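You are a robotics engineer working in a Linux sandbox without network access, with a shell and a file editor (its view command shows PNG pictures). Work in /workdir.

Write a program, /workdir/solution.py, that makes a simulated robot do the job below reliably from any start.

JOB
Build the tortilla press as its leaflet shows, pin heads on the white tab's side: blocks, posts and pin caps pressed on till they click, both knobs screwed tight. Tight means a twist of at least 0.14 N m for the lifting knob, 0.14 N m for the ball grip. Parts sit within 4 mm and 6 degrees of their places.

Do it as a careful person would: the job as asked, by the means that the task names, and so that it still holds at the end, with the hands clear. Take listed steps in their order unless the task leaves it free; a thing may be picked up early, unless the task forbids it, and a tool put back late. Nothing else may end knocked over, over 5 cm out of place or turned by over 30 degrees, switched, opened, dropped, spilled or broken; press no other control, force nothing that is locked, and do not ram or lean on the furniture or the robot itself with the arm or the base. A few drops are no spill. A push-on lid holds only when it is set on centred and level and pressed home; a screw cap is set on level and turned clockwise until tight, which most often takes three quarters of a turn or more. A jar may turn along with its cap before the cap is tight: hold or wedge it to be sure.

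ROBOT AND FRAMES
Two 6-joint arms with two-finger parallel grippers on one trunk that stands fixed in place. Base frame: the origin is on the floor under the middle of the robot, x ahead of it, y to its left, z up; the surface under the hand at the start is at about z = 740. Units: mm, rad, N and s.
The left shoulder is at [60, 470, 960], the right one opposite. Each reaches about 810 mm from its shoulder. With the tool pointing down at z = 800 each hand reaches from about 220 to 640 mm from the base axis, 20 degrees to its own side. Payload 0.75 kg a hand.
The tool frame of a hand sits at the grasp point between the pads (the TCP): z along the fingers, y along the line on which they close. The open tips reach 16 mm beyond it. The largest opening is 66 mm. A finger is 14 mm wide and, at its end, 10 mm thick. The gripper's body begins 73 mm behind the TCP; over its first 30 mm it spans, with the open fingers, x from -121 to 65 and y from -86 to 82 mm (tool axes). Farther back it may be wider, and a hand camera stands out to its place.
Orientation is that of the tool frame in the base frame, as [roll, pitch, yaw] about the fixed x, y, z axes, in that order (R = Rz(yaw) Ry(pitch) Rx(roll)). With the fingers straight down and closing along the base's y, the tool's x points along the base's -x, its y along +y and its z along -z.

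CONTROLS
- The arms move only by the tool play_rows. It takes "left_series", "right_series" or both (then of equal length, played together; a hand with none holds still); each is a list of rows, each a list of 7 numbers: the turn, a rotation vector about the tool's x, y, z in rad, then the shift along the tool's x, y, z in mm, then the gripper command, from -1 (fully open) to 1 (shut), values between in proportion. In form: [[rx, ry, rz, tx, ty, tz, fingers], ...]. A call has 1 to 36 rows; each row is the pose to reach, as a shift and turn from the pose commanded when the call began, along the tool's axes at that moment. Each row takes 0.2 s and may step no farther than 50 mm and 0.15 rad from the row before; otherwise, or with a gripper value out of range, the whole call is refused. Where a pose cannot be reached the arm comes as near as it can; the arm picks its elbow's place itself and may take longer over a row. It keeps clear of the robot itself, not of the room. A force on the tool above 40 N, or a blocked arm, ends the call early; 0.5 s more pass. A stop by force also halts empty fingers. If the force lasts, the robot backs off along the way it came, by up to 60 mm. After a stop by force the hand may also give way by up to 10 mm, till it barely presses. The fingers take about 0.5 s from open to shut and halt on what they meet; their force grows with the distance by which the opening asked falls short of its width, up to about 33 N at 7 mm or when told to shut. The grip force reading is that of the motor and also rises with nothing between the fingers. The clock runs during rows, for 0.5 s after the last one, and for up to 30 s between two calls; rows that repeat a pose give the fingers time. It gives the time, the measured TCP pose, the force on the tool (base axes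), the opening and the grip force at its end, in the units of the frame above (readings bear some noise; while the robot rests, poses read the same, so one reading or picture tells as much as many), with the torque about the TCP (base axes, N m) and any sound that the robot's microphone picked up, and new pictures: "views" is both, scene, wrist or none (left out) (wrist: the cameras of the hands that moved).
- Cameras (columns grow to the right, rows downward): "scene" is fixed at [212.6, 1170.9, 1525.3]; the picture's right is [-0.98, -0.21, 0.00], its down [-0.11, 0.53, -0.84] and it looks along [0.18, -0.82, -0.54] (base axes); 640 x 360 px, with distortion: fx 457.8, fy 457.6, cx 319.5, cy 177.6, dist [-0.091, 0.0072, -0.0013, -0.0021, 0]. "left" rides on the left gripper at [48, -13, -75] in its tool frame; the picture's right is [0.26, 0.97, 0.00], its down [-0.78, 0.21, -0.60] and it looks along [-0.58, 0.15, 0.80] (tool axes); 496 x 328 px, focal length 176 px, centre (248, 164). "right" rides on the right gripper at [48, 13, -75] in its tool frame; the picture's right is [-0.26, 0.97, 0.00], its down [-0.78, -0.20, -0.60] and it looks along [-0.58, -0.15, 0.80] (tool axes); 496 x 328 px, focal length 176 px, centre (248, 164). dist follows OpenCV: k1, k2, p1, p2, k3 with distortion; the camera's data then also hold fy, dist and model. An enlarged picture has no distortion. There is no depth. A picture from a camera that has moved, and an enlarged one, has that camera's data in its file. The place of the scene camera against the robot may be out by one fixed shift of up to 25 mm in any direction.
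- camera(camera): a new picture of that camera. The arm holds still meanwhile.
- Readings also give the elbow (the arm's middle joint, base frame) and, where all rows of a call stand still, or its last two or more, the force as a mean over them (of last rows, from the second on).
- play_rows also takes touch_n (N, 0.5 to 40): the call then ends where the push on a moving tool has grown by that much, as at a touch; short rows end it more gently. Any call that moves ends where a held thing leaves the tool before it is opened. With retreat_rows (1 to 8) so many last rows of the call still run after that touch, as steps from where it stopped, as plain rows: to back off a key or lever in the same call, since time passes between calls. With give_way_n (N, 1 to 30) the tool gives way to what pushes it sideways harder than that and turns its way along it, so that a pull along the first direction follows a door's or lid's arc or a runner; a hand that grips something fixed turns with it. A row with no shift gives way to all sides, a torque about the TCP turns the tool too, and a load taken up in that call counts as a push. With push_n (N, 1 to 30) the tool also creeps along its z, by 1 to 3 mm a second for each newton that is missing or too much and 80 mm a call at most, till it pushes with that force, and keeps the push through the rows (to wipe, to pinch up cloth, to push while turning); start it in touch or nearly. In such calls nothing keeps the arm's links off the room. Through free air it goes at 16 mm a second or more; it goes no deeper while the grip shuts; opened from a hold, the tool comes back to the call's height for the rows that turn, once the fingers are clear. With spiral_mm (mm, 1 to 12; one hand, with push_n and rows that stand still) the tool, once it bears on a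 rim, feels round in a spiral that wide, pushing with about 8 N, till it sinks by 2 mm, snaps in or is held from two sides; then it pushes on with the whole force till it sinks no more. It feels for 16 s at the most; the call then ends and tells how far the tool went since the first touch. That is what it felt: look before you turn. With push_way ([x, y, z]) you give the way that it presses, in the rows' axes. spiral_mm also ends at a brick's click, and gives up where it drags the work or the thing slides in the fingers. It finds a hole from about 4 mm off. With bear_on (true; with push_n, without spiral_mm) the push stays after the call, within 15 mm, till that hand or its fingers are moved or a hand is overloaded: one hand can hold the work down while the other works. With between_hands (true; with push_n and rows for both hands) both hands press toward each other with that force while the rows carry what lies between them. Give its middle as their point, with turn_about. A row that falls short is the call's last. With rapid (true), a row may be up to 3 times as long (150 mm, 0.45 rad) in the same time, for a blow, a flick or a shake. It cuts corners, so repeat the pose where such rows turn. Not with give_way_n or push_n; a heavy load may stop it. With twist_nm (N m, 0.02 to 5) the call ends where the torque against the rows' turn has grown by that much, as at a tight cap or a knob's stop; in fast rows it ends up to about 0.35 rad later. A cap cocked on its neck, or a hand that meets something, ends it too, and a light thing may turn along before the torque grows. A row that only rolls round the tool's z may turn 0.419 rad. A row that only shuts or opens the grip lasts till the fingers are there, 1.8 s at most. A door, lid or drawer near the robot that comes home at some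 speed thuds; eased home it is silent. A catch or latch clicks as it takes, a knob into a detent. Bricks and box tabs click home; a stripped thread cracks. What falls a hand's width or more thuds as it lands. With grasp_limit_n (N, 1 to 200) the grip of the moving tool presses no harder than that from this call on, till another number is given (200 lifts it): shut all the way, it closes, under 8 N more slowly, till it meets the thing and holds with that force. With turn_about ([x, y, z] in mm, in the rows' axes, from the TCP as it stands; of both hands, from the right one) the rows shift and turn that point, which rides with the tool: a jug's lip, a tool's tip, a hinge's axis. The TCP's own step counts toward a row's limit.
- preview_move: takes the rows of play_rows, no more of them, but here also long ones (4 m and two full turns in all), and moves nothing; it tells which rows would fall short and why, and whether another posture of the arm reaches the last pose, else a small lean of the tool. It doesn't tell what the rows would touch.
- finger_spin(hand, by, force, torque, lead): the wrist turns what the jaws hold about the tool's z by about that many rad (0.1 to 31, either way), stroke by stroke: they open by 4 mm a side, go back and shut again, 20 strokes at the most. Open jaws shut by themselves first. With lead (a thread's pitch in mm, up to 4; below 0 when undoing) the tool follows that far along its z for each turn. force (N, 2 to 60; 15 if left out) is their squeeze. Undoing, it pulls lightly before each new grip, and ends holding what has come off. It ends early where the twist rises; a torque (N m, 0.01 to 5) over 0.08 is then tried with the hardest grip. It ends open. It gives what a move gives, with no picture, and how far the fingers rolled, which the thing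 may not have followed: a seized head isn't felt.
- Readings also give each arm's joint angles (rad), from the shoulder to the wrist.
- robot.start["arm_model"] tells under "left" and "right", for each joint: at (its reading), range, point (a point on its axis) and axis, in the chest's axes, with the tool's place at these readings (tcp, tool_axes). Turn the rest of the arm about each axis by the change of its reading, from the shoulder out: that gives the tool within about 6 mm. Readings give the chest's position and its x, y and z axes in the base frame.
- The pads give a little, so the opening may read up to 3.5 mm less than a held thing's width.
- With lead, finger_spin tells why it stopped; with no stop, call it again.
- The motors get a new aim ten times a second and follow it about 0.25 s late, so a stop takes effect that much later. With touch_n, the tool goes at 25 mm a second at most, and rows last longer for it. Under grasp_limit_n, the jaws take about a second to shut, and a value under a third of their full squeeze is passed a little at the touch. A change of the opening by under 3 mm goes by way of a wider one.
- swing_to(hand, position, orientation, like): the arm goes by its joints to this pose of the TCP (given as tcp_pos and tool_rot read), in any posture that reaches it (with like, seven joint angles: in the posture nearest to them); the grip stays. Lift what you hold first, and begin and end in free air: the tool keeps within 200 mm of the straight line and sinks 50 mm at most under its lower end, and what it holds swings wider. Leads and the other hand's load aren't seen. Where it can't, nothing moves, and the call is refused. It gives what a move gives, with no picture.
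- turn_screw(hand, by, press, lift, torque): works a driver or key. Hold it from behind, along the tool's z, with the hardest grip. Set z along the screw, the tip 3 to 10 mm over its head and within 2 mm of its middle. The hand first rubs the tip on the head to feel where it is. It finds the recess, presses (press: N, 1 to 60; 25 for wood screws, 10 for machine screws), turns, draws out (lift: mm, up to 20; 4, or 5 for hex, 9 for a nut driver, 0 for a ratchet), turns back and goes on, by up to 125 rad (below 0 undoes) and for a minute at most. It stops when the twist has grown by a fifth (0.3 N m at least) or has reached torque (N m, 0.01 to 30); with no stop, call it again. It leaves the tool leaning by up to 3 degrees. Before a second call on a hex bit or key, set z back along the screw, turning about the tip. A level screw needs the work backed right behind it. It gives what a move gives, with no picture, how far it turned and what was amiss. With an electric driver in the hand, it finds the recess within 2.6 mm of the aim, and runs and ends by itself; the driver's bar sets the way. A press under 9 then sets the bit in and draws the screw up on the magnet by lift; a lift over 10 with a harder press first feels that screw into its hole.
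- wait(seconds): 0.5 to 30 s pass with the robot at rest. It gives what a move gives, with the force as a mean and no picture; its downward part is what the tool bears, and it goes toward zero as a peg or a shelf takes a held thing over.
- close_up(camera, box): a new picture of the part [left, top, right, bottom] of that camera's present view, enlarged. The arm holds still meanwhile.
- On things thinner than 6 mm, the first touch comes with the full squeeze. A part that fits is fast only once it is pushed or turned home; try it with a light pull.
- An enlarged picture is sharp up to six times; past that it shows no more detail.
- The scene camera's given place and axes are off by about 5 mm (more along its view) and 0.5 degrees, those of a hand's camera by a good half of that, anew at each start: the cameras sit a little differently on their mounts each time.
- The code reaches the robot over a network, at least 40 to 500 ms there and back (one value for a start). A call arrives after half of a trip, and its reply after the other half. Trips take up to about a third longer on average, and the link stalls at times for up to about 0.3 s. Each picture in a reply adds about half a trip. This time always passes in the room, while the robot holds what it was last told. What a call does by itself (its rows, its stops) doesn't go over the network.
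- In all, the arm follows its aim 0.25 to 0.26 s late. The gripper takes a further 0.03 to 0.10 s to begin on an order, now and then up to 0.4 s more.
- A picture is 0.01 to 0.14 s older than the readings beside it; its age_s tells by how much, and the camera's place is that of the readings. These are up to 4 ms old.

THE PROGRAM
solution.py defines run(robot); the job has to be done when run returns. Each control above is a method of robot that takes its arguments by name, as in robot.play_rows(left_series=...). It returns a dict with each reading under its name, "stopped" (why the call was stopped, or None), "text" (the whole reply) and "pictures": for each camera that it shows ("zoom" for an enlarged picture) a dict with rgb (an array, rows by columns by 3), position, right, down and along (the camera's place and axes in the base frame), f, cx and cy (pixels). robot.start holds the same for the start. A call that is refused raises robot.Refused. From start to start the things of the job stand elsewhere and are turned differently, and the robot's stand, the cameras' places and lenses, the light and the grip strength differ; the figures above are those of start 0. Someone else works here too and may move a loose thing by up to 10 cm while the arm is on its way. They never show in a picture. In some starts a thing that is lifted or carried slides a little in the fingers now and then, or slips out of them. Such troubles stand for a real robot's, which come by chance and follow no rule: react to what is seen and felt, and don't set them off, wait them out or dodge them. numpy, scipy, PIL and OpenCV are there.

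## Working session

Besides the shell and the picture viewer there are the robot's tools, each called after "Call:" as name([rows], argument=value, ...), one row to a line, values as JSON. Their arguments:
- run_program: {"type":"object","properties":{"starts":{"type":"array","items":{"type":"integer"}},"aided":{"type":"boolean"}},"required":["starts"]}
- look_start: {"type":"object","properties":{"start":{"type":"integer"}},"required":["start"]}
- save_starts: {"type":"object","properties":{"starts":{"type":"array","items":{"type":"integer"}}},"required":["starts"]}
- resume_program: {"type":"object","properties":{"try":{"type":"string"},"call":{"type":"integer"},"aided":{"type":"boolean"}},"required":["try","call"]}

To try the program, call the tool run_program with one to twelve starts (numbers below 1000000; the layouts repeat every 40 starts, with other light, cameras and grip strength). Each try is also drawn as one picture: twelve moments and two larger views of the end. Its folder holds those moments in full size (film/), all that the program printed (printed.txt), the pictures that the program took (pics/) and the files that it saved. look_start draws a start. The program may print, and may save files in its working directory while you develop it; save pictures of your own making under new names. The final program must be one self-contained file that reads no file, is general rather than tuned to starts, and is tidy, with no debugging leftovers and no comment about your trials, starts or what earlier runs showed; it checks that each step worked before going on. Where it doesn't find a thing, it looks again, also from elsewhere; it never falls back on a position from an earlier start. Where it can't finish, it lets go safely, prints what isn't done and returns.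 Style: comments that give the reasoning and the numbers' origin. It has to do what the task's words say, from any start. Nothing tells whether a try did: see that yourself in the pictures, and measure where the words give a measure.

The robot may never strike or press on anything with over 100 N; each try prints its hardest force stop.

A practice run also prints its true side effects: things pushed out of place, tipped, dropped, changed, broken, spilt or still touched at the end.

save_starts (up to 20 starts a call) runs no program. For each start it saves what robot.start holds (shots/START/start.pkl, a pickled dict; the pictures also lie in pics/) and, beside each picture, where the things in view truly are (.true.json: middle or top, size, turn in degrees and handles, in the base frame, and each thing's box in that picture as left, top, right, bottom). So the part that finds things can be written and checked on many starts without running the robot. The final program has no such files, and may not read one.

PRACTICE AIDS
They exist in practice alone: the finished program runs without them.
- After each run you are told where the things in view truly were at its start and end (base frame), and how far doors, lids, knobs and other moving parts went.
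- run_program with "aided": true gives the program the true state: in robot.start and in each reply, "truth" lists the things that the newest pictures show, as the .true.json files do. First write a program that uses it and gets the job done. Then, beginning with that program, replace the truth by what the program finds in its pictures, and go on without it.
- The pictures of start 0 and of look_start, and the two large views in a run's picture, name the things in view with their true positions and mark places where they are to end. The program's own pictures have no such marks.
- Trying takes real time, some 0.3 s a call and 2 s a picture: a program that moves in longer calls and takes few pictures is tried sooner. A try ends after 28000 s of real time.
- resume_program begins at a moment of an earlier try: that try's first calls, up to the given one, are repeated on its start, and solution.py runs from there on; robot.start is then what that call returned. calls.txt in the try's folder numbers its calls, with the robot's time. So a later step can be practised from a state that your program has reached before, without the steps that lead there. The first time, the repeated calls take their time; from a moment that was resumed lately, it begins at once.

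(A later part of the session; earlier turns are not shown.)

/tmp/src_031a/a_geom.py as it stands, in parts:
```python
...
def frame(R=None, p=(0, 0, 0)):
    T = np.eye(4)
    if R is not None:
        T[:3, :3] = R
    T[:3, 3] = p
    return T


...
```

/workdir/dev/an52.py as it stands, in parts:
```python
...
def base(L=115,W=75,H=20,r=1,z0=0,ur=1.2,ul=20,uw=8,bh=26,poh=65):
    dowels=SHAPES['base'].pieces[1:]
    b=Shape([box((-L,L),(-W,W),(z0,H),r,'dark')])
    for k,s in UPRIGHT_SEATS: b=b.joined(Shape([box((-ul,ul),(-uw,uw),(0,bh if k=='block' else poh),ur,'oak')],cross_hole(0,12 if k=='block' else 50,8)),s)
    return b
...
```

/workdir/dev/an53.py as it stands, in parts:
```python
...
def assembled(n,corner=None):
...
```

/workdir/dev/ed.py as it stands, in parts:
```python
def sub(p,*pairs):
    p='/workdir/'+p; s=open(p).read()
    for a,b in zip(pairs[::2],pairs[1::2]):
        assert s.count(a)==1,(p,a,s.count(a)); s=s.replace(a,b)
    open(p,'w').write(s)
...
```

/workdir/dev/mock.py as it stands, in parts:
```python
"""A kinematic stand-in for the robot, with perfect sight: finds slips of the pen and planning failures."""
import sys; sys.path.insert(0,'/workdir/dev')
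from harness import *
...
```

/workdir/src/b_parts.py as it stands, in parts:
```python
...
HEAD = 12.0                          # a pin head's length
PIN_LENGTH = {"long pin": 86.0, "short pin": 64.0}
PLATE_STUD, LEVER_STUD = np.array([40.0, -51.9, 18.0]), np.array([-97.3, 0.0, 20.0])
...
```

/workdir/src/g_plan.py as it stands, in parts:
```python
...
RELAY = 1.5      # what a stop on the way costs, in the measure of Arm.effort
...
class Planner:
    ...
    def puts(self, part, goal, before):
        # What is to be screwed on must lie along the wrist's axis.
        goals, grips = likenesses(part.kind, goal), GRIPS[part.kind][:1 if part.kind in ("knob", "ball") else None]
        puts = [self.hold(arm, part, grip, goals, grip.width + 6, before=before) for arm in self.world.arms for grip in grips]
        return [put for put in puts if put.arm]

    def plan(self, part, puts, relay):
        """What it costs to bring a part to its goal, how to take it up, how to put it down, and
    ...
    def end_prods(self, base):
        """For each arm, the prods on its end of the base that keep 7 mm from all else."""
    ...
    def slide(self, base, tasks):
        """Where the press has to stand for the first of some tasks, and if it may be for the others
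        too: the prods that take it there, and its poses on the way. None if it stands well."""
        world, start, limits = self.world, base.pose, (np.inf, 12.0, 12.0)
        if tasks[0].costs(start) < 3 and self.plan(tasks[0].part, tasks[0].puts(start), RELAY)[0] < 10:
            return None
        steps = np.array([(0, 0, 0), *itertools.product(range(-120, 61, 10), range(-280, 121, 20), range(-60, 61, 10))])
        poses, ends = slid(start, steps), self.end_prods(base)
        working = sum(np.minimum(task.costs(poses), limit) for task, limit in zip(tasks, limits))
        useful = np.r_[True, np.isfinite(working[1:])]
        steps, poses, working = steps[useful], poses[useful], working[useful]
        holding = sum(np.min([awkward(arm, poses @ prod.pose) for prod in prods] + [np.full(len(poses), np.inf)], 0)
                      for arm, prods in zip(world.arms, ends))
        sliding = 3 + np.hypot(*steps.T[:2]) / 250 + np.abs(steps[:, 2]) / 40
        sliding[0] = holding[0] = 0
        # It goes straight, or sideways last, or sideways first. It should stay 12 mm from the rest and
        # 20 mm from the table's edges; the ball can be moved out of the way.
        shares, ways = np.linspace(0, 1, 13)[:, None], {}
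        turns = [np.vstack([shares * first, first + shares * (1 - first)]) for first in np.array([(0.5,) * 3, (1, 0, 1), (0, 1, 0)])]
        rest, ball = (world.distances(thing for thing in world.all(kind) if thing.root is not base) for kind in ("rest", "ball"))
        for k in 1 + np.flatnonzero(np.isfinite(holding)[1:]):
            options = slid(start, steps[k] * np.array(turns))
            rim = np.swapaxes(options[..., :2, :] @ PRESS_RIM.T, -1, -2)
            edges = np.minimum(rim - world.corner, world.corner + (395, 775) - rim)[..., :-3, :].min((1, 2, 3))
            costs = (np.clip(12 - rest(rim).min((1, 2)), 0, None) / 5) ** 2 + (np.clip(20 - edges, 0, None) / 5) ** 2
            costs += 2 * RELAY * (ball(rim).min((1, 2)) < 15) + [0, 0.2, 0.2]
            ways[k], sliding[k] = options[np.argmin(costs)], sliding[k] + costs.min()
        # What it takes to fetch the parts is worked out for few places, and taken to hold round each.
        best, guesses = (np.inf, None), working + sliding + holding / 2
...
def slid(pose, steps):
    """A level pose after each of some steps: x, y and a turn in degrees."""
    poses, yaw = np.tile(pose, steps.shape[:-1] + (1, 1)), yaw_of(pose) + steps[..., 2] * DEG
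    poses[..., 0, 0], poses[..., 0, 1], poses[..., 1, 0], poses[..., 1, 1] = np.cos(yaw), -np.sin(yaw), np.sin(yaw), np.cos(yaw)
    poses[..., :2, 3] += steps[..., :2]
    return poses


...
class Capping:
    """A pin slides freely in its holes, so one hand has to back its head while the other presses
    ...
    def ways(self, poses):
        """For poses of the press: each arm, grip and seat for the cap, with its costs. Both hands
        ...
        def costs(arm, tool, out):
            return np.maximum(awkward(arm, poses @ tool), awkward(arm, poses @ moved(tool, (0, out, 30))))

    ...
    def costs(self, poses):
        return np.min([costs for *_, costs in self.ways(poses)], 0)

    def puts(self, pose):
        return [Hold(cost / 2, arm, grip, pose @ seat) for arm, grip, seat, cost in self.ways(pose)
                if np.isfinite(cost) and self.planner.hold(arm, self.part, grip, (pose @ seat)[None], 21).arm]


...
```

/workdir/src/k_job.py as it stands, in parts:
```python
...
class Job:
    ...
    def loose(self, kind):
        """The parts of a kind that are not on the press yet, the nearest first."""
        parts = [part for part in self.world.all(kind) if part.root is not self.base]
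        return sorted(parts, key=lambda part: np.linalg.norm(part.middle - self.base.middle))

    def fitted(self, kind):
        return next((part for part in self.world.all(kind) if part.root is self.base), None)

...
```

```bash
cd /workdir; for n in 14 15 6 13; do echo == $n; grep -A400 'step cap' /tmp/mock/$n.txt | grep -E 'plan |slide|####|reviewed' | sed -E 's/plate hole.*base/base/' | cut -c1-150 | head -48; done
```

```text
== 14
 227  483.6 #### step cap
 227  483.6 slide_press  (Capping Capping Crowning)
 227  483.6  slide  base8 (Capping Capping Crowning)
 227  483.6   plan cap21 3.3 right width 16  0.8/34 > 0.3/34 [349.1 -25.4 748. ]z[-0.81  0.59  0.  ] False cpu 0.7
 227  483.6 plan cap21 3.3 right width 16  0.8/34 > 0.3/34 [349.1 -25.4 748. ]z[-0.81  0.59  0.  ] False cpu 0.7
 239  515.0 plan cap21 0.6 left width 16  0.0/12 > 0.3/12 [388.9 134.8 812. ]z[1.   0.09 0.  ] True cpu 0.2
 261  571.4 #### step cap
 261  571.4 slide_press  (Capping Crowning)
 261  571.4  slide  base8 (Capping Crowning)
 261  571.4   plan cap22 7.5 right width 16  1.0/12 > 0.1/12 [260.5 -96.  748. ]z[ 1. -0.  0.] False cpu 0.7
 261  571.4   plan ball17 6.1 right width 30  0.5/42 > 0.6/42 [593. -21. 740.]z[0. 0. 1.] False cpu 0.9
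 261  571.4   plan cap22 5.8 left width 16.0  2.3/25 > 0.6/20 [368.  421.5 748. ]z[0. 1. 0.] False cpu 1.7
 261  571.4   plan ball17 6.1 right width 30  0.5/42 > 0.6/42 [593. -21. 740.]z[0. 0. 1.] False cpu 0.9
 261  571.4   plan cap22 8.4 right width 16  0.6/24 > 0.2/24 [ 470.3 -103.1  748. ]z[-0.31  0.95  0.  ] False cpu 0.9
 261  571.4   plan ball17 3.6 right width 30  0.3/34 > 0.3/34 [293. -71. 740.]z[0. 0. 1.] False cpu 0.9
 261  571.4   plan cap22 7.1 left width 16.0  2.3/25 > 0.6/20 [368.  496.5 748. ]z[0. 1. 0.] False cpu 0.8
 261  571.4   plan ball17 6.1 right width 30  0.5/42 > 0.6/42 [593. -21. 740.]z[0. 0. 1.] False cpu 0.9
 261  571.4  slide  base8 (Hold Hold) [[[  0.09   1.     0.   353.  ]
 275  621.6  reviewed base [322.6 103.1] -84.7
 275  621.6 plan cap22 inf
 275  621.6 #### TROUBLE Trouble('no hand can take the cap to its place') fetch:154 < cap:373
 276  622.8  reviewed base [322.6 103.1] -84.7
 276  622.8 #### step cap
 276  622.8 slide_press  (Capping Crowning)
 276  622.8  slide  base8 (Capping Crowning)
 276  622.8   plan cap22 5.6 left width 16.0  2.3/25 > 0.6/20 [368.  421.5 748. ]z[0. 1. 0.] False cpu 0.7
 276  622.8   plan ball17 6.1 right width 30  0.5/42 > 0.6/42 [593. -21. 740.]z[0. 0. 1.] False cpu 0.8
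 276  622.8   plan cap22 5.8 left width 16.0  2.3/25 > 0.6/20 [368.  421.5 748. ]z[0. 1. 0.] False cpu 1.6
 276  622.8   plan ball17 6.1 right width 30  0.5/42 > 0.6/42 [593. -21. 740.]z[0. 0. 1.] False cpu 0.9
 276  622.8   plan cap22 8.0 right width 16  0.6/24 > 0.2/24 [ 470.3 -103.1  748. ]z[-0.31  0.95  0.  ] False cpu 0.8
 276  622.8   plan ball17 3.6 right width 30  0.3/34 > 0.3/34 [293. -71. 740.]z[0. 0. 1.] False cpu 0.7
 276  622.8   plan cap22 5.0 left width 16.0  2.3/25 > 0.6/20 [368.  496.5 748. ]z[0. 1. 0.] False cpu 0.7
 276  622.8   plan ball17 6.1 right width 30  0.5/42 > 0.6/42 [593. -21. 740.]z[0. 0. 1.] False cpu 1.0
 276  622.8  slide  base8 (Hold Hold) [[[  0.09   1.     0.   322.62]
 289  660.6  reviewed base [322.3 104.2] -84.4
 289  660.6 plan cap22 inf
 289  660.6 #### TROUBLE Trouble('no hand can take the cap to its place') fetch:154 < cap:373
 290  661.8  reviewed base [322.3 104.2] -84.4
 290  661.8 #### step cap
 290  661.8 slide_press  (Capping Crowning)
 290  661.8  slide  base8 (Capping Crowning)
 290  661.8   plan cap22 5.6 left width 16.0  2.3/25 > 0.6/20 [368.  421.5 748. ]z[0. 1. 0.] False cpu 0.7
 290  661.8   plan ball17 6.1 right width 30  0.5/42 > 0.6/42 [593. -21. 740.]z[0. 0. 1.] False cpu 0.7
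 290  661.8   plan cap22 5.7 left width 16.0  2.3/25 > 0.6/20 [368.  421.5 748. ]z[0. 1. 0.] False cpu 1.7
 290  661.8   plan ball17 6.1 right width 30  0.5/42 > 0.6/42 [593. -21. 740.]z[0. 0. 1.] False cpu 0.9
 290  661.8   plan cap22 8.2 right width 16  0.6/24 > 0.2/24 [ 470.3 -103.1  748. ]z[-0.31  0.95  0.  ] False cpu 0.7
 290  661.8   plan ball17 3.6 right width 30  0.3/34 > 0.3/34 [293. -71. 740.]z[0. 0. 1.] False cpu 0.9
 290  661.8   plan cap22 5.0 left width 16.0  2.3/25 > 0.6/20 [368.  496.5 748. ]z[0. 1. 0.] False cpu 0.7
== 15
 203  429.2 #### step cap
 203  429.2 slide_press  (Capping Capping Crowning)
 203  429.2  slide  base8 (Capping Capping Crowning)
 203  429.2   plan cap21 4.0 right width 16  0.8/34 > 0.3/34 [331.1 -93.4 748. ]z[-0.81  0.59  0.  ] False cpu 0.7
 203  429.2 plan cap21 4.0 right width 16  0.8/34 > 0.3/34 [331.1 -93.4 748. ]z[-0.81  0.59  0.  ] False cpu 0.7
 215  460.8 plan cap21 1.4 left width 16  0.3/12 > 0.5/12 [387.9  57.8 812. ]z[1.   0.09 0.  ] True cpu 0.3
 237  516.0 #### step cap
 237  516.0 slide_press  (Capping Crowning)
 237  516.0  slide  base8 (Capping Crowning)
 237  516.0   plan cap22 5.5 right width 16  0.4/0 > 0.0/0 [ 500.  -171.5  748. ]z[0. 1. 0.] False cpu 0.7
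 237  516.0   plan ball17 2.2 right width 30  0.3/34 > 0.4/34 [450.  61. 740.]z[0. 0. 1.] False cpu 0.9
 237  516.0   plan cap22 2.7 right width 16  0.4/0 > 0.0/0 [331.1 -68.4 748. ]z[-0.81  0.59  0.  ] False cpu 0.6
 237  516.0   plan ball17 2.1 right width 30  0.4/24 > 0.2/24 [325. -14. 740.]z[0. 0. 1.] False cpu 0.3
 237  516.0   plan cap22 4.9 right width 16  0.8/34 > 1.0/34 [497.7  53.9 748. ]z[0.31 0.95 0.  ] False cpu 0.7
 237  516.0   plan ball17 3.9 right width 30  0.5/42 > 1.1/42 [500.  86. 740.]z[0. 0. 1.] False cpu 0.3
 237  516.0  slide  base8 (Hold Hold) [[[  0.09   1.     0.   352.  ]
 251  557.2  reviewed base [361.2 130.2] -53.7
 251  557.2 plan cap22 inf
 251  557.2 #### TROUBLE Trouble('no hand can take the cap to its place') fetch:154 < cap:373
 252  558.4  reviewed base [361.2 130.2] -53.7
 252  558.4 #### step cap
 252  558.4 slide_press  (Capping Crowning)
 252  558.4  slide  base8 (Capping Crowning)
 252  558.4   plan cap22 2.8 right width 16  0.4/0 > 0.0/0 [331.1 -68.4 748. ]z[-0.81  0.59  0.  ] False cpu 0.6
 252  558.4   plan ball17 2.1 right width 30  0.4/24 > 0.2/24 [325. -14. 740.]z[0. 0. 1.] False cpu 0.3
 252  558.4   plan cap22 5.9 right width 16  0.5/12 > 0.2/12 [ 568.9 -143.4  748. ]z[0.81 0.59 0.  ] False cpu 0.7
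 252  558.4   plan ball17 2.2 right width 30  0.3/34 > 0.4/34 [450.  61. 740.]z[0. 0. 1.] False cpu 0.7
 252  558.4  slide  base8 (Hold Hold) [[[  0.59   0.81   0.   361.17]
 265  594.6  reviewed base [362.1 132.1] -53.4
 265  594.6 plan cap22 2.7 right width 16  0.4/0 > 0.0/0 [331.1 -68.4 748. ]z[-0.81  0.59  0.  ] False cpu 0.6
 277  621.2 plan cap22 0.7 left width 16  0.0/12 > 0.3/12 [338.6 229.2 774. ]z[0.8 0.6 0. ] True cpu 0.3
 299  679.0 #### step knob ball lever
 299  679.0 slide_press  (Crowning)
 299  679.0  slide  base8 (Crowning)
 299  679.0   plan ball17 2.1 right width 30  0.4/24 > 0.2/24 [325. -14. 740.]z[0. 0. 1.] False cpu 0.3
 299  679.0 plan ball17 2.1 right width 30  0.4/24 > 0.2/24 [325. -14. 740.]z[0. 0. 1.] False cpu 0.3
 311  706.2 plan ball17 0.0 left width 30  0.0/0 > 0.0/0 [297.9 218.7 822. ]z[0. 0. 1.] True cpu 0.3
== 6
 244  528.2 #### step cap
 244  528.2 slide_press  (Capping Capping Crowning)
 244  528.2  slide  base8 (Capping Capping Crowning)
 244  528.2   plan cap21 7.8 right width 16.0  1.0/20 > 0.8/20 [ 295.  -107.5  748. ]z[0. 1. 0.] False cpu 0.7
 244  528.2 plan cap21 7.8 right width 16.0  1.0/20 > 0.8/20 [ 295.  -107.5  748. ]z[0. 1. 0.] False cpu 0.7
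 257  561.6 plan cap21 3.0 left width 16  0.2/12 > 1.4/19 [406.  15. 812.]z[1. 0. 0.] True cpu 0.3
 278  610.4 #### step cap
 278  610.4 slide_press  (Capping Crowning)
 278  610.4  slide  base8 (Capping Crowning)
 278  610.4   plan cap22 5.0 right width 16  0.6/24 > 1.9/24 [492.7  17.9 748. ]z[0.31 0.95 0.  ] False cpu 0.7
 278  610.4   plan ball17 3.4 left width 30  1.4/42 > 0.5/42 [395. 225. 740.]z[0. 0. 1.] False cpu 0.7
 278  610.4   plan cap22 2.8 right width 16  0.4/0 > 0.0/0 [402.1 -27.3 748. ]z[-0.95  0.31  0.  ] False cpu 0.6
 278  610.4   plan ball17 1.5 right width 30  0.0/0 > 0.0/0 [370.   0. 740.]z[0. 0. 1.] False cpu 0.3
 278  610.4   plan cap22 6.1 right width 16.0  1.4/20 > 1.4/20 [495.   -7.5 748. ]z[0. 1. 0.] False cpu 0.7
 278  610.4   plan ball17 4.0 right width 30  0.2/24 > 0.3/24 [520.   0. 740.]z[0. 0. 1.] False cpu 0.8
 278  610.4  slide  base8 (Hold Hold) [[[  0.     1.     0.   378.  ]
 293  659.0  reviewed base [411.  194.8] -27.8
 293  659.0 plan cap22 inf
 293  659.0 #### TROUBLE Trouble('no hand can take the cap to its place') fetch:154 < cap:373
 294  660.2  reviewed base [411.  194.8] -27.8
 294  660.2 #### step cap
 294  660.2 slide_press  (Capping Crowning)
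 294  660.2  slide  base8 (Capping Crowning)
 294  660.2   plan cap22 2.3 right width 16  0.4/0 > 0.0/0 [377.1 -27.3 748. ]z[-0.95  0.31  0.  ] False cpu 0.5
 294  660.2   plan ball17 1.5 right width 30  0.0/0 > 0.7/0 [370.   0. 740.]z[0. 0. 1.] False cpu 0.3
 294  660.2   plan cap22 2.3 right width 16  0.4/0 > 0.0/0 [377.5 -25.  748. ]z[-1.  0.  0.] False cpu 0.6
 294  660.2   plan ball17 1.5 right width 30  0.0/0 > 0.0/0 [370.   0. 740.]z[0. 0. 1.] False cpu 0.3
 294  660.2   plan cap22 2.8 right width 16  0.4/0 > 0.0/0 [402.1 -27.3 748. ]z[-0.95  0.31  0.  ] False cpu 0.5
 294  660.2   plan ball17 1.5 right width 30  0.0/0 > 0.0/0 [370.   0. 740.]z[0. 0. 1.] False cpu 0.3
 294  660.2   plan cap22 2.9 right width 16  0.4/0 > 0.0/0 [ 376.1 -104.4  748. ]z[-0.81  0.59  0.  ] False cpu 0.7
 294  660.2   plan ball17 1.4 right width 30  0.0/0 > 0.7/0 [293.3  50.7 822. ]z[0. 0. 1.] True cpu 0.1
 294  660.2  slide  base8 (Hold Hold) [[[  0.88   0.47   0.   411.  ]
 307  695.4  reviewed base [397.  141.3] -25.5
 307  695.4 plan cap22 2.3 right width 16  0.4/0 > 0.0/0 [377.1 -27.3 748. ]z[-0.95  0.31  0.  ] False cpu 0.6
 319  726.0 plan cap22 0.4 left width 16  0.0/12 > 0.2/12 [330.8 216.2 774. ]z[0.43 0.9  0.  ] True cpu 0.3
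 341  781.6 #### step knob ball lever
 341  781.6 slide_press  (Crowning)
 341  781.6  slide  base8 (Crowning)
 341  781.6   plan ball17 1.5 right width 30  0.0/0 > 0.0/0 [370.   0. 740.]z[0. 0. 1.] False cpu 0.3
 341  781.6 plan ball17 1.5 right width 30  0.0/0 > 0.0/0 [370.   0. 740.]z[0. 0. 1.] False cpu 0.3
 353  806.0 plan ball17 0.0 left width 30  0.0/0 > 0.0/0 [299.7 187.8 822. ]z[0. 0. 1.] True cpu 0.4
== 13
 238  500.4 #### step cap
 238  500.4 slide_press  (Capping Capping Crowning)
 238  500.4  slide  base8 (Capping Capping Crowning)
 238  500.4   plan cap21 4.9 right width 16  0.8/34 > 0.3/34 [347.1 -75.4 748. ]z[-0.81  0.59  0.  ] False cpu 0.8
 238  500.4 plan cap21 4.9 right width 16  0.8/34 > 0.3/34 [347.1 -75.4 748. ]z[-0.81  0.59  0.  ] False cpu 0.8
 250  532.2 plan cap21 1.6 left width 16  0.1/12 > 0.8/19 [388.9  61.3 812. ]z[ 0.98 -0.19  0.  ] True cpu 0.2
 271  586.6 #### step cap
 271  586.6 slide_press  (Capping Crowning)
 271  586.6  slide  base8 (Capping Crowning)
 271  586.6   plan cap22 7.6 right width 16  0.7/24 > 0.5/24 [ 308.9 -118.7  748. ]z[ 0.95 -0.31  0.  ] False cpu 0.7
 271  586.6   plan ball17 5.7 right width 30  0.3/34 > 1.9/34 [516.  54. 740.]z[0. 0. 1.] False cpu 0.9
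 271  586.6   plan cap22 8.5 right width 16  0.7/24 > 1.5/24 [309.9 124.6 748. ]z[0.81 0.59 0.  ] False cpu 2.0
 271  586.6   plan ball17 3.7 right width 30  0.5/42 > 0.8/42 [341. 154. 740.]z[0. 0. 1.] False cpu 1.6
 271  586.6   plan cap22 6.2 right width 16  0.5/12 > 0.0/12 [ 318.3 -178.1  748. ]z[-0.31  0.95  0.  ] False cpu 0.6
 271  586.6   plan ball17 4.8 right width 30  0.3/34 > 0.7/34 [516.  54. 740.]z[0. 0. 1.] False cpu 1.5
 271  586.6   plan cap22 3.2 right width 16  0.5/12 > 0.0/12 [397.1 -25.4 748. ]z[-0.81  0.59  0.  ] False cpu 0.5
 271  586.6   plan ball17 1.6 right width 30  0.0/12 > 0.0/12 [391.  29. 740.]z[0. 0. 1.] False cpu 0.3
 271  586.6  slide  base8 (Hold Hold) [[[ -0.19   0.98   0.   379.  ]
 286  633.6  reviewed base [413.2 184. ] -39.2
 286  633.6 plan cap22 inf
 286  633.6 #### TROUBLE Trouble('no hand can take the cap to its place') fetch:154 < cap:373
 287  634.8  reviewed base [413.2 184. ] -39.2
 287  634.8 #### step cap
 287  634.8 slide_press  (Capping Crowning)
 287  634.8  slide  base8 (Capping Crowning)
 287  634.8   plan cap22 2.7 right width 16  0.5/12 > 0.0/12 [391.  -28.5 748. ]z[0. 1. 0.] False cpu 0.5
 287  634.8   plan ball17 1.6 right width 30  0.0/12 > 0.0/12 [391.  29. 740.]z[0. 0. 1.] False cpu 0.3
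 287  634.8   plan cap22 3.0 right width 16  0.5/12 > 0.0/12 [397.1 -25.4 748. ]z[-0.81  0.59  0.  ] False cpu 0.5
 287  634.8   plan ball17 1.6 right width 30  0.0/12 > 0.0/12 [391.  29. 740.]z[0. 0. 1.] False cpu 0.3
 287  634.8   plan cap22 7.8 right width 16  0.5/12 > 0.3/12 [ 308.9 -118.7  748. ]z[ 0.95 -0.31  0.  ] False cpu 0.6
 287  634.8   plan ball17 6.4 right width 30  0.5/42 > 2.0/42 [566.  54. 740.]z[0. 0. 1.] False cpu 0.8
 287  634.8  slide  base8 (Hold Hold) [[[  0.77   0.63   0.   413.19]
 300  671.4  reviewed base [458.  154.1] -27.0
 300  671.4 plan cap22 2.7 right width 16  0.5/12 > 0.0/12 [391.  -28.5 748. ]z[0. 1. 0.] False cpu 0.6
 313  704.6 plan cap22 0.6 left width 16  0.0/12 > 0.3/12 [393.7 230.6 774. ]z[0.45 0.89 0.  ] True cpu 0.3
 334  752.2 #### step knob ball lever
 334  752.2 slide_press  (Crowning)
 334  752.2  slide  base8 (Crowning)
 334  752.2   plan ball17 1.8 right width 30  0.0/12 > 0.0/12 [391.   4. 740.]z[0. 0. 1.] False cpu 0.3
 334  752.2 plan ball17 1.8 right width 30  0.0/12 > 0.0/12 [391.   4. 740.]z[0. 0. 1.] False cpu 0.3
 346  778.4 plan ball17 0.1 left width 30  0.1/0 > 0.0/0 [361.9 203.  822. ]z[0. 0. 1.] True cpu 0.3
```

```bash
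cd /workdir; cat > /tmp/e3.py <<'EOF'
import sys; sys.path.insert(0,'/workdir/dev')
from ed import *
sub('src/g_plan.py','''        world, start, limits = self.world, base.pose, (np.inf, 12.0, 12.0)
        if tasks[0].costs(start) < 3 and self.plan(tasks[0].part, tasks[0].puts(start), RELAY)[0] < 10:
            return None
        steps = np.array([(0, 0, 0), *itertools.product(range(-120, 61, 10), range(-280, 121, 20), range(-60, 61, 10))])
        poses, ends = slid(start, steps), self.end_prods(base)
        working = sum(np.minimum(task.costs(poses), limit) for task, limit in zip(tasks, limits))
        useful = np.r_[True, np.isfinite(working[1:])]
        steps, poses, working = steps[useful], poses[useful], working[useful]
''','''        # A later task costs no more than another slide would.
        world, start, limits = self.world, base.pose, (np.inf, 11.0, 11.0)

        def worst(task, poses, errors):
            """The press ends within about 6 mm and 2 degrees of where it is meant to."""
            corners = errors * np.array([(6, 6, 2), (-6, 6, -2), (6, -6, -2), (-6, -6, 2)])
            return np.max([task.costs(poses @ off) for off in slid(np.eye(4), corners)], 0)

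        staying = [worst(task, start, 0.3) for task in tasks]
        if max(staying) < 3 and self.plan(tasks[0].part, tasks[0].puts(start), RELAY)[0] < 10:
            return None
        steps = np.array(list(itertools.product(range(-120, 61, 10), range(-280, 121, 20), range(-60, 61, 10))))
        steps = np.vstack([(0, 0, 0), steps[np.isfinite(tasks[0].costs(slid(start, steps)))]])
        poses, ends = slid(start, steps), self.end_prods(base)
        working = sum(np.minimum(np.r_[stay, worst(task, poses[1:], 1)], limit) for task, stay, limit in zip(tasks, staying, limits))
''','''        for k in 1 + np.flatnonzero(np.isfinite(holding)[1:]):''','''        for k in 1 + np.flatnonzero(np.isfinite(working + holding)[1:]):''')
EOF
python3 /tmp/e3.py; (python3 dev/mock.py 0 1 2 3 4 5 6 7 8 9 > /tmp/m1.txt 2>&1 & python3 dev/mock.py 10 11 12 13 14 15 16 17 18 19 > /tmp/m2.txt 2>&1; wait; cat /tmp/m1.txt /tmp/m2.txt | grep -v -e corner -e built); for n in $(seq 0 19); do echo -n "== $n $(grep -c 'OUT OF' /tmp/mock/$n.txt) oor "; grep -E 'reviewed' /tmp/mock/$n.txt | sed -E 's/.*base/base/' | uniq | tr '\n' ' '; grep -A400 'step cap' /tmp/mock/$n.txt | grep -E '^ *[0-9]+ +[0-9.]+ plan (cap|ball).*True' | awk '{printf "%s %s; ", $4,$5}'; echo; done
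```

```text
0 379 864 cpu 42
1 401 905 cpu 41
2 377 864 cpu 41
3 402 901 cpu 40
4 364 835 cpu 37
5 362 821 cpu 47
6 393 892 cpu 47
7 378 856 cpu 44
8 388 897 cpu 57
9 367 833 cpu 42
press cap 2 on: no hand can take the cap to its place
press cap 2 on: no hand can take the cap to its place
10 447 1028 cpu 77
11 379 874 cpu 43
12 367 825 cpu 20
13 384 866 cpu 41
14 372 831 cpu 45
15 352 808 cpu 44
16 376 839 cpu 47
17 385 876 cpu 40
press cap 2 on: no hand can take the cap to its place
18 373 827 cpu 92
19 366 833 cpu 38
== 0 0 oor base [390. 134.] -94.0 base [388.5 118.2] -52.7 cap21 1.3; cap22 0.7; ball17 0.0; 
== 1 0 oor base [401. 105.] -91.0 base [446.  153.1] -39.2 cap21 1.6; cap22 0.7; ball17 0.2; 
== 2 0 oor base [405.  98.] -91.0 base [384.1 102.3] -49.6 cap21 1.8; cap22 0.4; ball17 0.0; 
== 3 0 oor base [406. 100.] -91.0 base [392.5 146.7] -29.0 cap21 0.6; cap22 0.4; ball17 0.0; 
== 4 0 oor base [428. 129.] 93.0 base [337.9  28.5] 93.2 cap21 1.8; cap22 1.9; ball17 0.0; 
== 5 0 oor base [395. 115.] -90.0 base [402.  121.7] -38.2 cap21 1.7; cap22 0.5; ball17 0.0; 
== 6 0 oor base [378. 107.] -90.0 base [411.  194.8] -27.8 base [397.  141.3] -25.5 cap21 0.8; cap22 0.4; ball17 0.0; 
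== 7 0 oor base [418. 113.] -92.0 base [369.4  95.4] -61.0 cap21 1.9; cap22 0.6; ball17 0.0; 
== 8 0 oor base [357. 122.] 90.0 base [346.5 -38.5] 90.0 cap21 0.8; cap22 0.7; ball17 0.0; 
== 9 0 oor base [427. 119.] -89.0 base [410.4 186.8] -26.8 cap21 0.7; cap22 1.6; ball17 0.0; 
== 10 0 oor base [451. 108.] -92.0 base [414.1 195.8] -29.9 base [407.2 203. ] -27.8 base [409.6 210.7] -25.7 base [454.  160.5] -23.4 cap21 0.8; cap22 0.7; ball17 0.0; 
== 11 0 oor base [354.  96.] -94.0 base [392.3 120.4] -52.7 cap21 1.5; cap22 0.6; ball17 0.1; 
== 12 0 oor base [352.  48.] -92.0 cap21 4.1; cap22 1.5; ball17 0.4; 
== 13 0 oor base [379. 157.] -101.0 base [364.3  77.6] -90.9 cap21 1.6; cap22 2.8; ball17 0.0; 
== 14 0 oor base [353. 224.] -85.0 base [338.5  45.2] -84.6 cap21 0.6; cap22 1.3; ball17 0.0; 
== 15 0 oor base [352. 147.] -85.0 base [361.2 130.2] -53.7 base [362.1 132.1] -53.4 cap21 0.5; cap22 0.7; ball17 0.0; 
== 16 0 oor base [395. 215.] -90.0 base [391.7 140. ] -48.5 cap21 0.7; cap22 0.7; ball17 0.2; 
== 17 0 oor base [372. 122.] -91.0 base [411.7  85.8] -59.9 cap21 1.8; cap22 0.4; ball17 0.0; 
== 18 0 oor base [421. 276.] -90.0 base [402.   75.6] -79.4 base [404.3  77.1] -79.0 base [393.9 200.4] -78.5 cap21 1.2; cap22 0.8; 
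== 19 0 oor base [435. 104.] -95.0 base [384.3 107.8] -53.7 cap21 1.7; cap22 0.5; ball17 0.0; 
```

```bash
cd /workdir; for n in 15 10 18; do echo == $n; grep -A400 'step cap' /tmp/mock/$n.txt | grep -E 'plan |slide|####|reviewed' | sed -E 's/plate hole.*base/base/' | grep -v 'plan ball' | cut -c1-130 | head -42; done
```

```text
== 15
 203  429.2 #### step cap
 203  429.2 slide_press  (Capping Capping Crowning)
 203  429.2  slide  base8 (Capping Capping Crowning)
 203  429.2   plan cap21 4.3 right width 16  1.3/24 > 0.2/24 [ 520.6 -157.9  748. ]z[ 0.59 -0.81  0.  ] False cpu 0.7
 203  429.2   plan cap22 4.6 right width 16  0.7/24 > 1.8/24 [450.   53.5 748. ]z[0. 1. 0.] False cpu 0.7
 203  429.2   plan cap21 4.3 right width 16  1.3/24 > 0.2/24 [ 368.9 -159.6  748. ]z[ 0.81 -0.59  0.  ] False cpu 0.7
 203  429.2   plan cap22 5.0 right width 16  1.0/34 > 1.1/34 [497.7  53.9 748. ]z[0.31 0.95 0.  ] False cpu 0.7
 203  429.2   plan cap21 4.8 right width 16.0  1.4/20 > 0.6/20 [331.1 -68.4 748. ]z[-0.81  0.59  0.  ] False cpu 0.7
 203  429.2   plan cap22 2.7 right width 16  0.4/0 > 0.0/0 [331.1 -68.4 748. ]z[-0.81  0.59  0.  ] False cpu 0.6
 203  429.2   plan cap21 4.8 right width 16  1.3/24 > 0.2/24 [ 520.6 -157.9  748. ]z[ 0.59 -0.81  0.  ] False cpu 0.7
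 203  429.2   plan cap22 4.4 right width 16  0.7/24 > 0.5/24 [445.6  54.9 748. ]z[0.59 0.81 0.  ] False cpu 0.7
 203  429.2  slide  base8 (Hold Hold) [[[  0.09   1.     0.   352.  ]
 216  464.4  reviewed base [361.2 130.2] -53.7
 216  464.4 plan cap21 3.6 right width 16.0  1.0/20 > 0.6/20 [331.1 -68.4 748. ]z[-0.81  0.59  0.  ] False cpu 0.6
 228  495.8 plan cap21 0.5 left width 16  0.0/12 > 0.2/12 [438.2  72.5 812. ]z[0.81 0.59 0.  ] True cpu 0.3
 250  554.0 #### step cap
 250  554.0 slide_press  (Capping Crowning)
 250  554.0  slide  base8 (Capping Crowning)
 250  554.0   plan cap22 4.8 right width 16  1.0/34 > 0.5/34 [472.7  53.9 748. ]z[0.31 0.95 0.  ] False cpu 0.7
 250  554.0   plan cap22 5.4 right width 16  0.4/0 > 0.0/0 [ 500.  -171.5  748. ]z[0. 1. 0.] False cpu 0.7
 250  554.0   plan cap22 2.8 right width 16  0.4/0 > 0.0/0 [332.5 -39.  748. ]z[-1.  0.  0.] False cpu 0.6
 250  554.0  slide  base8 (Hold Hold) [[[  0.59   0.81   0.   361.17]
 264  598.2  reviewed base [362.1 132.1] -53.4
 264  598.2 plan cap22 2.7 right width 16  0.4/0 > 0.0/0 [331.1 -68.4 748. ]z[-0.81  0.59  0.  ] False cpu 0.6
 276  624.8 plan cap22 0.7 left width 16  0.0/12 > 0.3/12 [338.6 229.2 774. ]z[0.8 0.6 0. ] True cpu 0.3
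 298  682.6 #### step knob ball lever
 298  682.6 slide_press  (Crowning)
 298  682.6  slide  base8 (Crowning)
== 10
 257  570.0 #### step cap
 257  570.0 slide_press  (Capping Capping Crowning)
 257  570.0  slide  base8 (Capping Capping Crowning)
 257  570.0   plan cap21 5.3 right width 16.0  1.0/20 > 0.6/20 [369.1 -20.4 748. ]z[-0.81  0.59  0.  ] False cpu 0.5
 257  570.0   plan cap22 3.0 right width 16  0.5/12 > 0.1/12 [345.1 -13.7 748. ]z[-0.95 -0.31  0.  ] False cpu 0.5
 257  570.0   plan cap21 4.6 right width 16  0.8/34 > 0.3/34 [ 463.  -148.5  748. ]z[0. 1. 0.] False cpu 0.5
 257  570.0   plan cap22 6.5 right width 16  0.9/34 > 0.8/34 [513.    1.5 748. ]z[0. 1. 0.] False cpu 0.5
 257  570.0   plan cap21 3.8 right width 16  0.8/34 > 0.3/34 [390.3   1.9 748. ]z[-0.31  0.95  0.  ] False cpu 0.5
 257  570.0   plan cap22 2.9 right width 16  0.5/12 > 0.0/12 [388.    1.5 748. ]z[0. 1. 0.] False cpu 0.5
 257  570.0   plan cap21 4.6 right width 16  1.3/24 > 0.2/24 [ 485.7 -208.9  748. ]z[ 0.31 -0.95  0.  ] False cpu 0.6
 257  570.0   plan cap22 6.9 right width 16  1.1/34 > 1.1/34 [306.9 154.6 748. ]z[0.81 0.59 0.  ] False cpu 0.6
 257  570.0   plan cap21 5.0 right width 16  1.3/24 > 0.2/24 [388.  -23.5 748. ]z[0. 1. 0.] False cpu 0.5
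 257  570.0   plan cap22 3.0 right width 16  0.5/12 > 0.0/12 [413.  -23.5 748. ]z[0. 1. 0.] False cpu 0.6
 269  594.8  slide  base8 (Hold Hold) [[[ -0.03   1.     0.   451.  ]
 284  640.2  reviewed base [414.1 195.8] -29.9
 284  640.2 plan cap21 3.6 right width 16  0.8/34 > 0.3/34 [380.9  31.7 748. ]z[0.95 0.31 0.  ] False cpu 0.5
 296  667.0 plan cap21 0.8 left width 16  0.1/12 > 0.4/12 [507.8 174.2 812. ]z[0.5  0.87 0.  ] True cpu 0.4
 317  715.8 #### step cap
 317  715.8 slide_press  (Capping Crowning)
 317  715.8  slide  base8 (Capping Crowning)
 317  715.8   plan cap22 2.9 right width 16  0.5/12 > 0.0/12 [344.1 -45.4 748. ]z[-0.81  0.59  0.  ] False cpu 0.5
 317  715.8   plan cap22 3.6 right width 16  0.5/12 > 0.0/12 [345.1 -93.3 748. ]z[-0.95  0.31  0.  ] False cpu 0.6
 317  715.8   plan cap22 2.9 right width 16  0.5/12 > 0.4/12 [370.1 -13.7 748. ]z[-0.95 -0.31  0.  ] False cpu 0.5
 317  715.8   plan cap22 3.0 right width 16  0.5/12 > 0.0/12 [390.3   1.9 748. ]z[-0.31  0.95  0.  ] False cpu 0.5
 317  715.8   plan cap22 3.1 right width 16  0.5/12 > 0.0/12 [369.1 -45.4 748. ]z[-0.81  0.59  0.  ] False cpu 0.5
 317  715.8  slide  base8 (Hold Hold) [[[  0.87   0.5    0.   414.07]
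 331  753.6  reviewed base [407.2 203. ] -27.8
 331  753.6 plan cap22 inf
 331  753.6 #### TROUBLE Trouble('no hand can take the cap to its place') fetch:154 < cap:373
 332  754.8  reviewed base [407.2 203. ] -27.8
 332  754.8 #### step cap
 332  754.8 slide_press  (Capping Crowning)
 332  754.8  slide  base8 (Capping Crowning)
 332  754.8   plan cap22 2.9 right width 16  0.5/12 > 0.0/12 [344.1 -45.4 748. ]z[-0.81  0.59  0.  ] False cpu 0.5
 332  754.8   plan cap22 3.6 right width 16  0.5/12 > 0.2/12 [344.1 -95.4 748. ]z[-0.81  0.59  0.  ] False cpu 0.5
 332  754.8   plan cap22 2.9 right width 16  0.5/12 > 0.4/12 [370.1 -13.7 748. ]z[-0.95 -0.31  0.  ] False cpu 0.5
 332  754.8   plan cap22 3.1 right width 16  0.5/12 > 0.0/12 [390.3   1.9 748. ]z[-0.31  0.95  0.  ] False cpu 0.5
 332  754.8   plan cap22 3.3 right width 16  0.5/12 > 0.0/12 [319.1 -70.4 748. ]z[-0.81  0.59  0.  ] False cpu 0.5
 332  754.8  slide  base8 (Hold Hold) [[[  0.88   0.47   0.   407.21]
 345  789.2  reviewed base [409.6 210.7] -25.7
 345  789.2 plan cap22 inf
 345  789.2 #### TROUBLE Trouble('no hand can take the cap to its place') fetch:154 < cap:373
== 18
 201  415.2 #### step cap
 201  415.2 slide_press  (Capping Capping Crowning)
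 201  415.2  slide  base8 (Capping Capping Crowning)
 201  415.2   plan cap21 inf
 201  415.2   plan cap22 inf
 201  415.2   plan cap21 5.6 left width 16  2.3/42 > 0.7/42 [465.  529.5 748. ]z[0. 1. 0.] False cpu 0.6
 201  415.2   plan cap22 inf
 201  415.2   plan cap21 6.1 left width 16.0  2.3/25 > 0.6/20 [440.  429.5 748. ]z[0. 1. 0.] False cpu 0.7
 201  415.2   plan cap22 inf
 201  415.2   plan cap21 inf
 201  415.2   plan cap22 inf
 201  415.2   plan cap21 inf
 201  415.2   plan cap22 inf
 201  415.2 plan cap21 5.6 left width 16  2.3/42 > 0.7/42 [465.  529.5 748. ]z[0. 1. 0.] False cpu 0.6
 212  438.2 plan cap21 1.2 left width 16  0.0/12 > 0.6/12 [449. 184. 812.]z[1. 0. 0.] True cpu 0.2
 232  482.8 #### step cap
 232  482.8 slide_press  (Capping Crowning)
 232  482.8  slide  base8 (Capping Crowning)
 232  482.8   plan cap22 inf
 232  482.8   plan cap22 inf
 232  482.8   plan cap22 inf
 232  482.8   plan cap22 10.8 right width 16.0  3.8/25 > 0.8/20 [332.5 -63.  748. ]z[ 1. -0.  0.] False cpu 1.9
 232  482.8   plan cap22 inf
 232  482.8  slide  base8 (Hold Hold) [[[  0.     1.     0.   421.  ]
 247  531.6  reviewed base [402.   75.6] -79.4
 247  531.6 plan cap22 inf
 247  531.6 #### TROUBLE Trouble('no hand can take the cap to its place') fetch:154 < cap:373
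 248  532.8  reviewed base [402.   75.6] -79.4
 248  532.8 #### step cap
 248  532.8 slide_press  (Capping Crowning)
 248  532.8  slide  base8 (Capping Crowning)
 248  532.8   plan cap22 inf
 248  532.8   plan cap22 inf
 248  532.8   plan cap22 inf
 248  532.8   plan cap22 inf
 248  532.8   plan cap22 inf
 248  532.8   plan cap22 inf
 248  532.8   plan cap22 12.7 right width 16  3.5/42 > 1.9/42 [542.3 -70.1 748. ]z[-0.31  0.95  0.  ] False cpu 1.1
 248  532.8   plan cap22 11.2 right width 16.0  4.2/25 > 0.6/20 [332.5 -63.  748. ]z[ 1. -0.  0.] False cpu 1.6
 248  532.8  slide  base8 (Hold Hold) [[[  0.18   0.98   0.   402.  ]
 261  564.2  reviewed base [404.3  77.1] -79.0
 261  564.2 plan cap22 12.3 right width 16.0  3.5/25 > 0.9/20 [335.6 -69.1 748. ]z[0.59 0.81 0.  ] False cpu 1.6
```

```bash
cd /workdir; cat > /tmp/c10.py <<'EOF'
import sys; sys.path.insert(0,'/workdir/dev')
from an53 import *
J=assembled(10); w=J.world
for x,y,yaw in ((407.2,203,-27.8),(411,198,-32),(414,195.8,-29.9),(409.6,210.7,-25.7)):
    J.base.place.value=frame(rot(yaw*DEG*Z),(x,y,742)); C=Capping(J.planner,J.fitted('long pin'),J.loose('cap')[0])
    print(x,y,yaw,C.costs(J.base.pose),[(a.side,round(c,1)) for a,g,s,c in C.ways(J.base.pose) if np.isfinite(c)],[(p.arm.side,round(p.cost,1)) for p in C.puts(J.base.pose)], J.planner.plan(C.part,C.puts(J.base.pose),1.5)[0])
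print(len(C.holds),[(np.round((s@g.pose)[:3,2],2),np.round((s@g.pose)[:3,0],2)) for g,s in C.holds],len(C.stops))
EOF
python3 /tmp/c10.py
```

```text
407.2 203 -27.8 inf [] [] inf
411 198 -32 inf [] [] inf
414 195.8 -29.9 inf [] [] inf
409.6 210.7 -25.7 inf [] [] inf
17 [(array([ 0.,  0., -1.]), array([0., 1., 0.])), (array([ 0.  , -0.21, -0.98]), array([ 0.  ,  0.98, -0.21])), (array([ 0.  , -0.41, -0.91]), array([ 0.  ,  0.91, -0.41])), (array([ 0.  , -0.56, -0.83]), array([ 0.  ,  0.83, -0.56])), (array([ 0.  , -0.67, -0.74]), array([ 0.  ,  0.74, -0.67])), (array([ 0.  ,  0.21, -0.98]), array([0.  , 0.98, 0.21])), (array([ 0.  , -0.21, -0.98]), array([ 0.  , -0.98,  0.21])), (array([ 0.  , -0.41, -0.91]), array([ 0.  , -0.91,  0.41])), (array([ 0.  , -0.56, -0.83]), array([ 0.  , -0.83,  0.56])), (array([ 0.26,  0.  , -0.97]), array([0., 1., 0.])), (array([ 0.25, -0.21, -0.94]), array([ 0.05,  0.98, -0.2 ])), (array([ 0.24, -0.41, -0.88]), array([ 0.11,  0.91, -0.39])), (array([ 0.21, -0.56, -0.8 ]), array([ 0.14,  0.83, -0.54])), (array([ 0.19, -0.67, -0.72]), array([ 0.17,  0.74, -0.65])), (array([ 0.25, -0.21, -0.94]), array([-0.05, -0.98,  0.2 ])), (array([ 0.24, -0.41, -0.88]), array([-0.11, -0.91,  0.39])), (array([ 0.21, -0.56, -0.8 ]), array([-0.14, -0.83,  0.54]))] 46
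```

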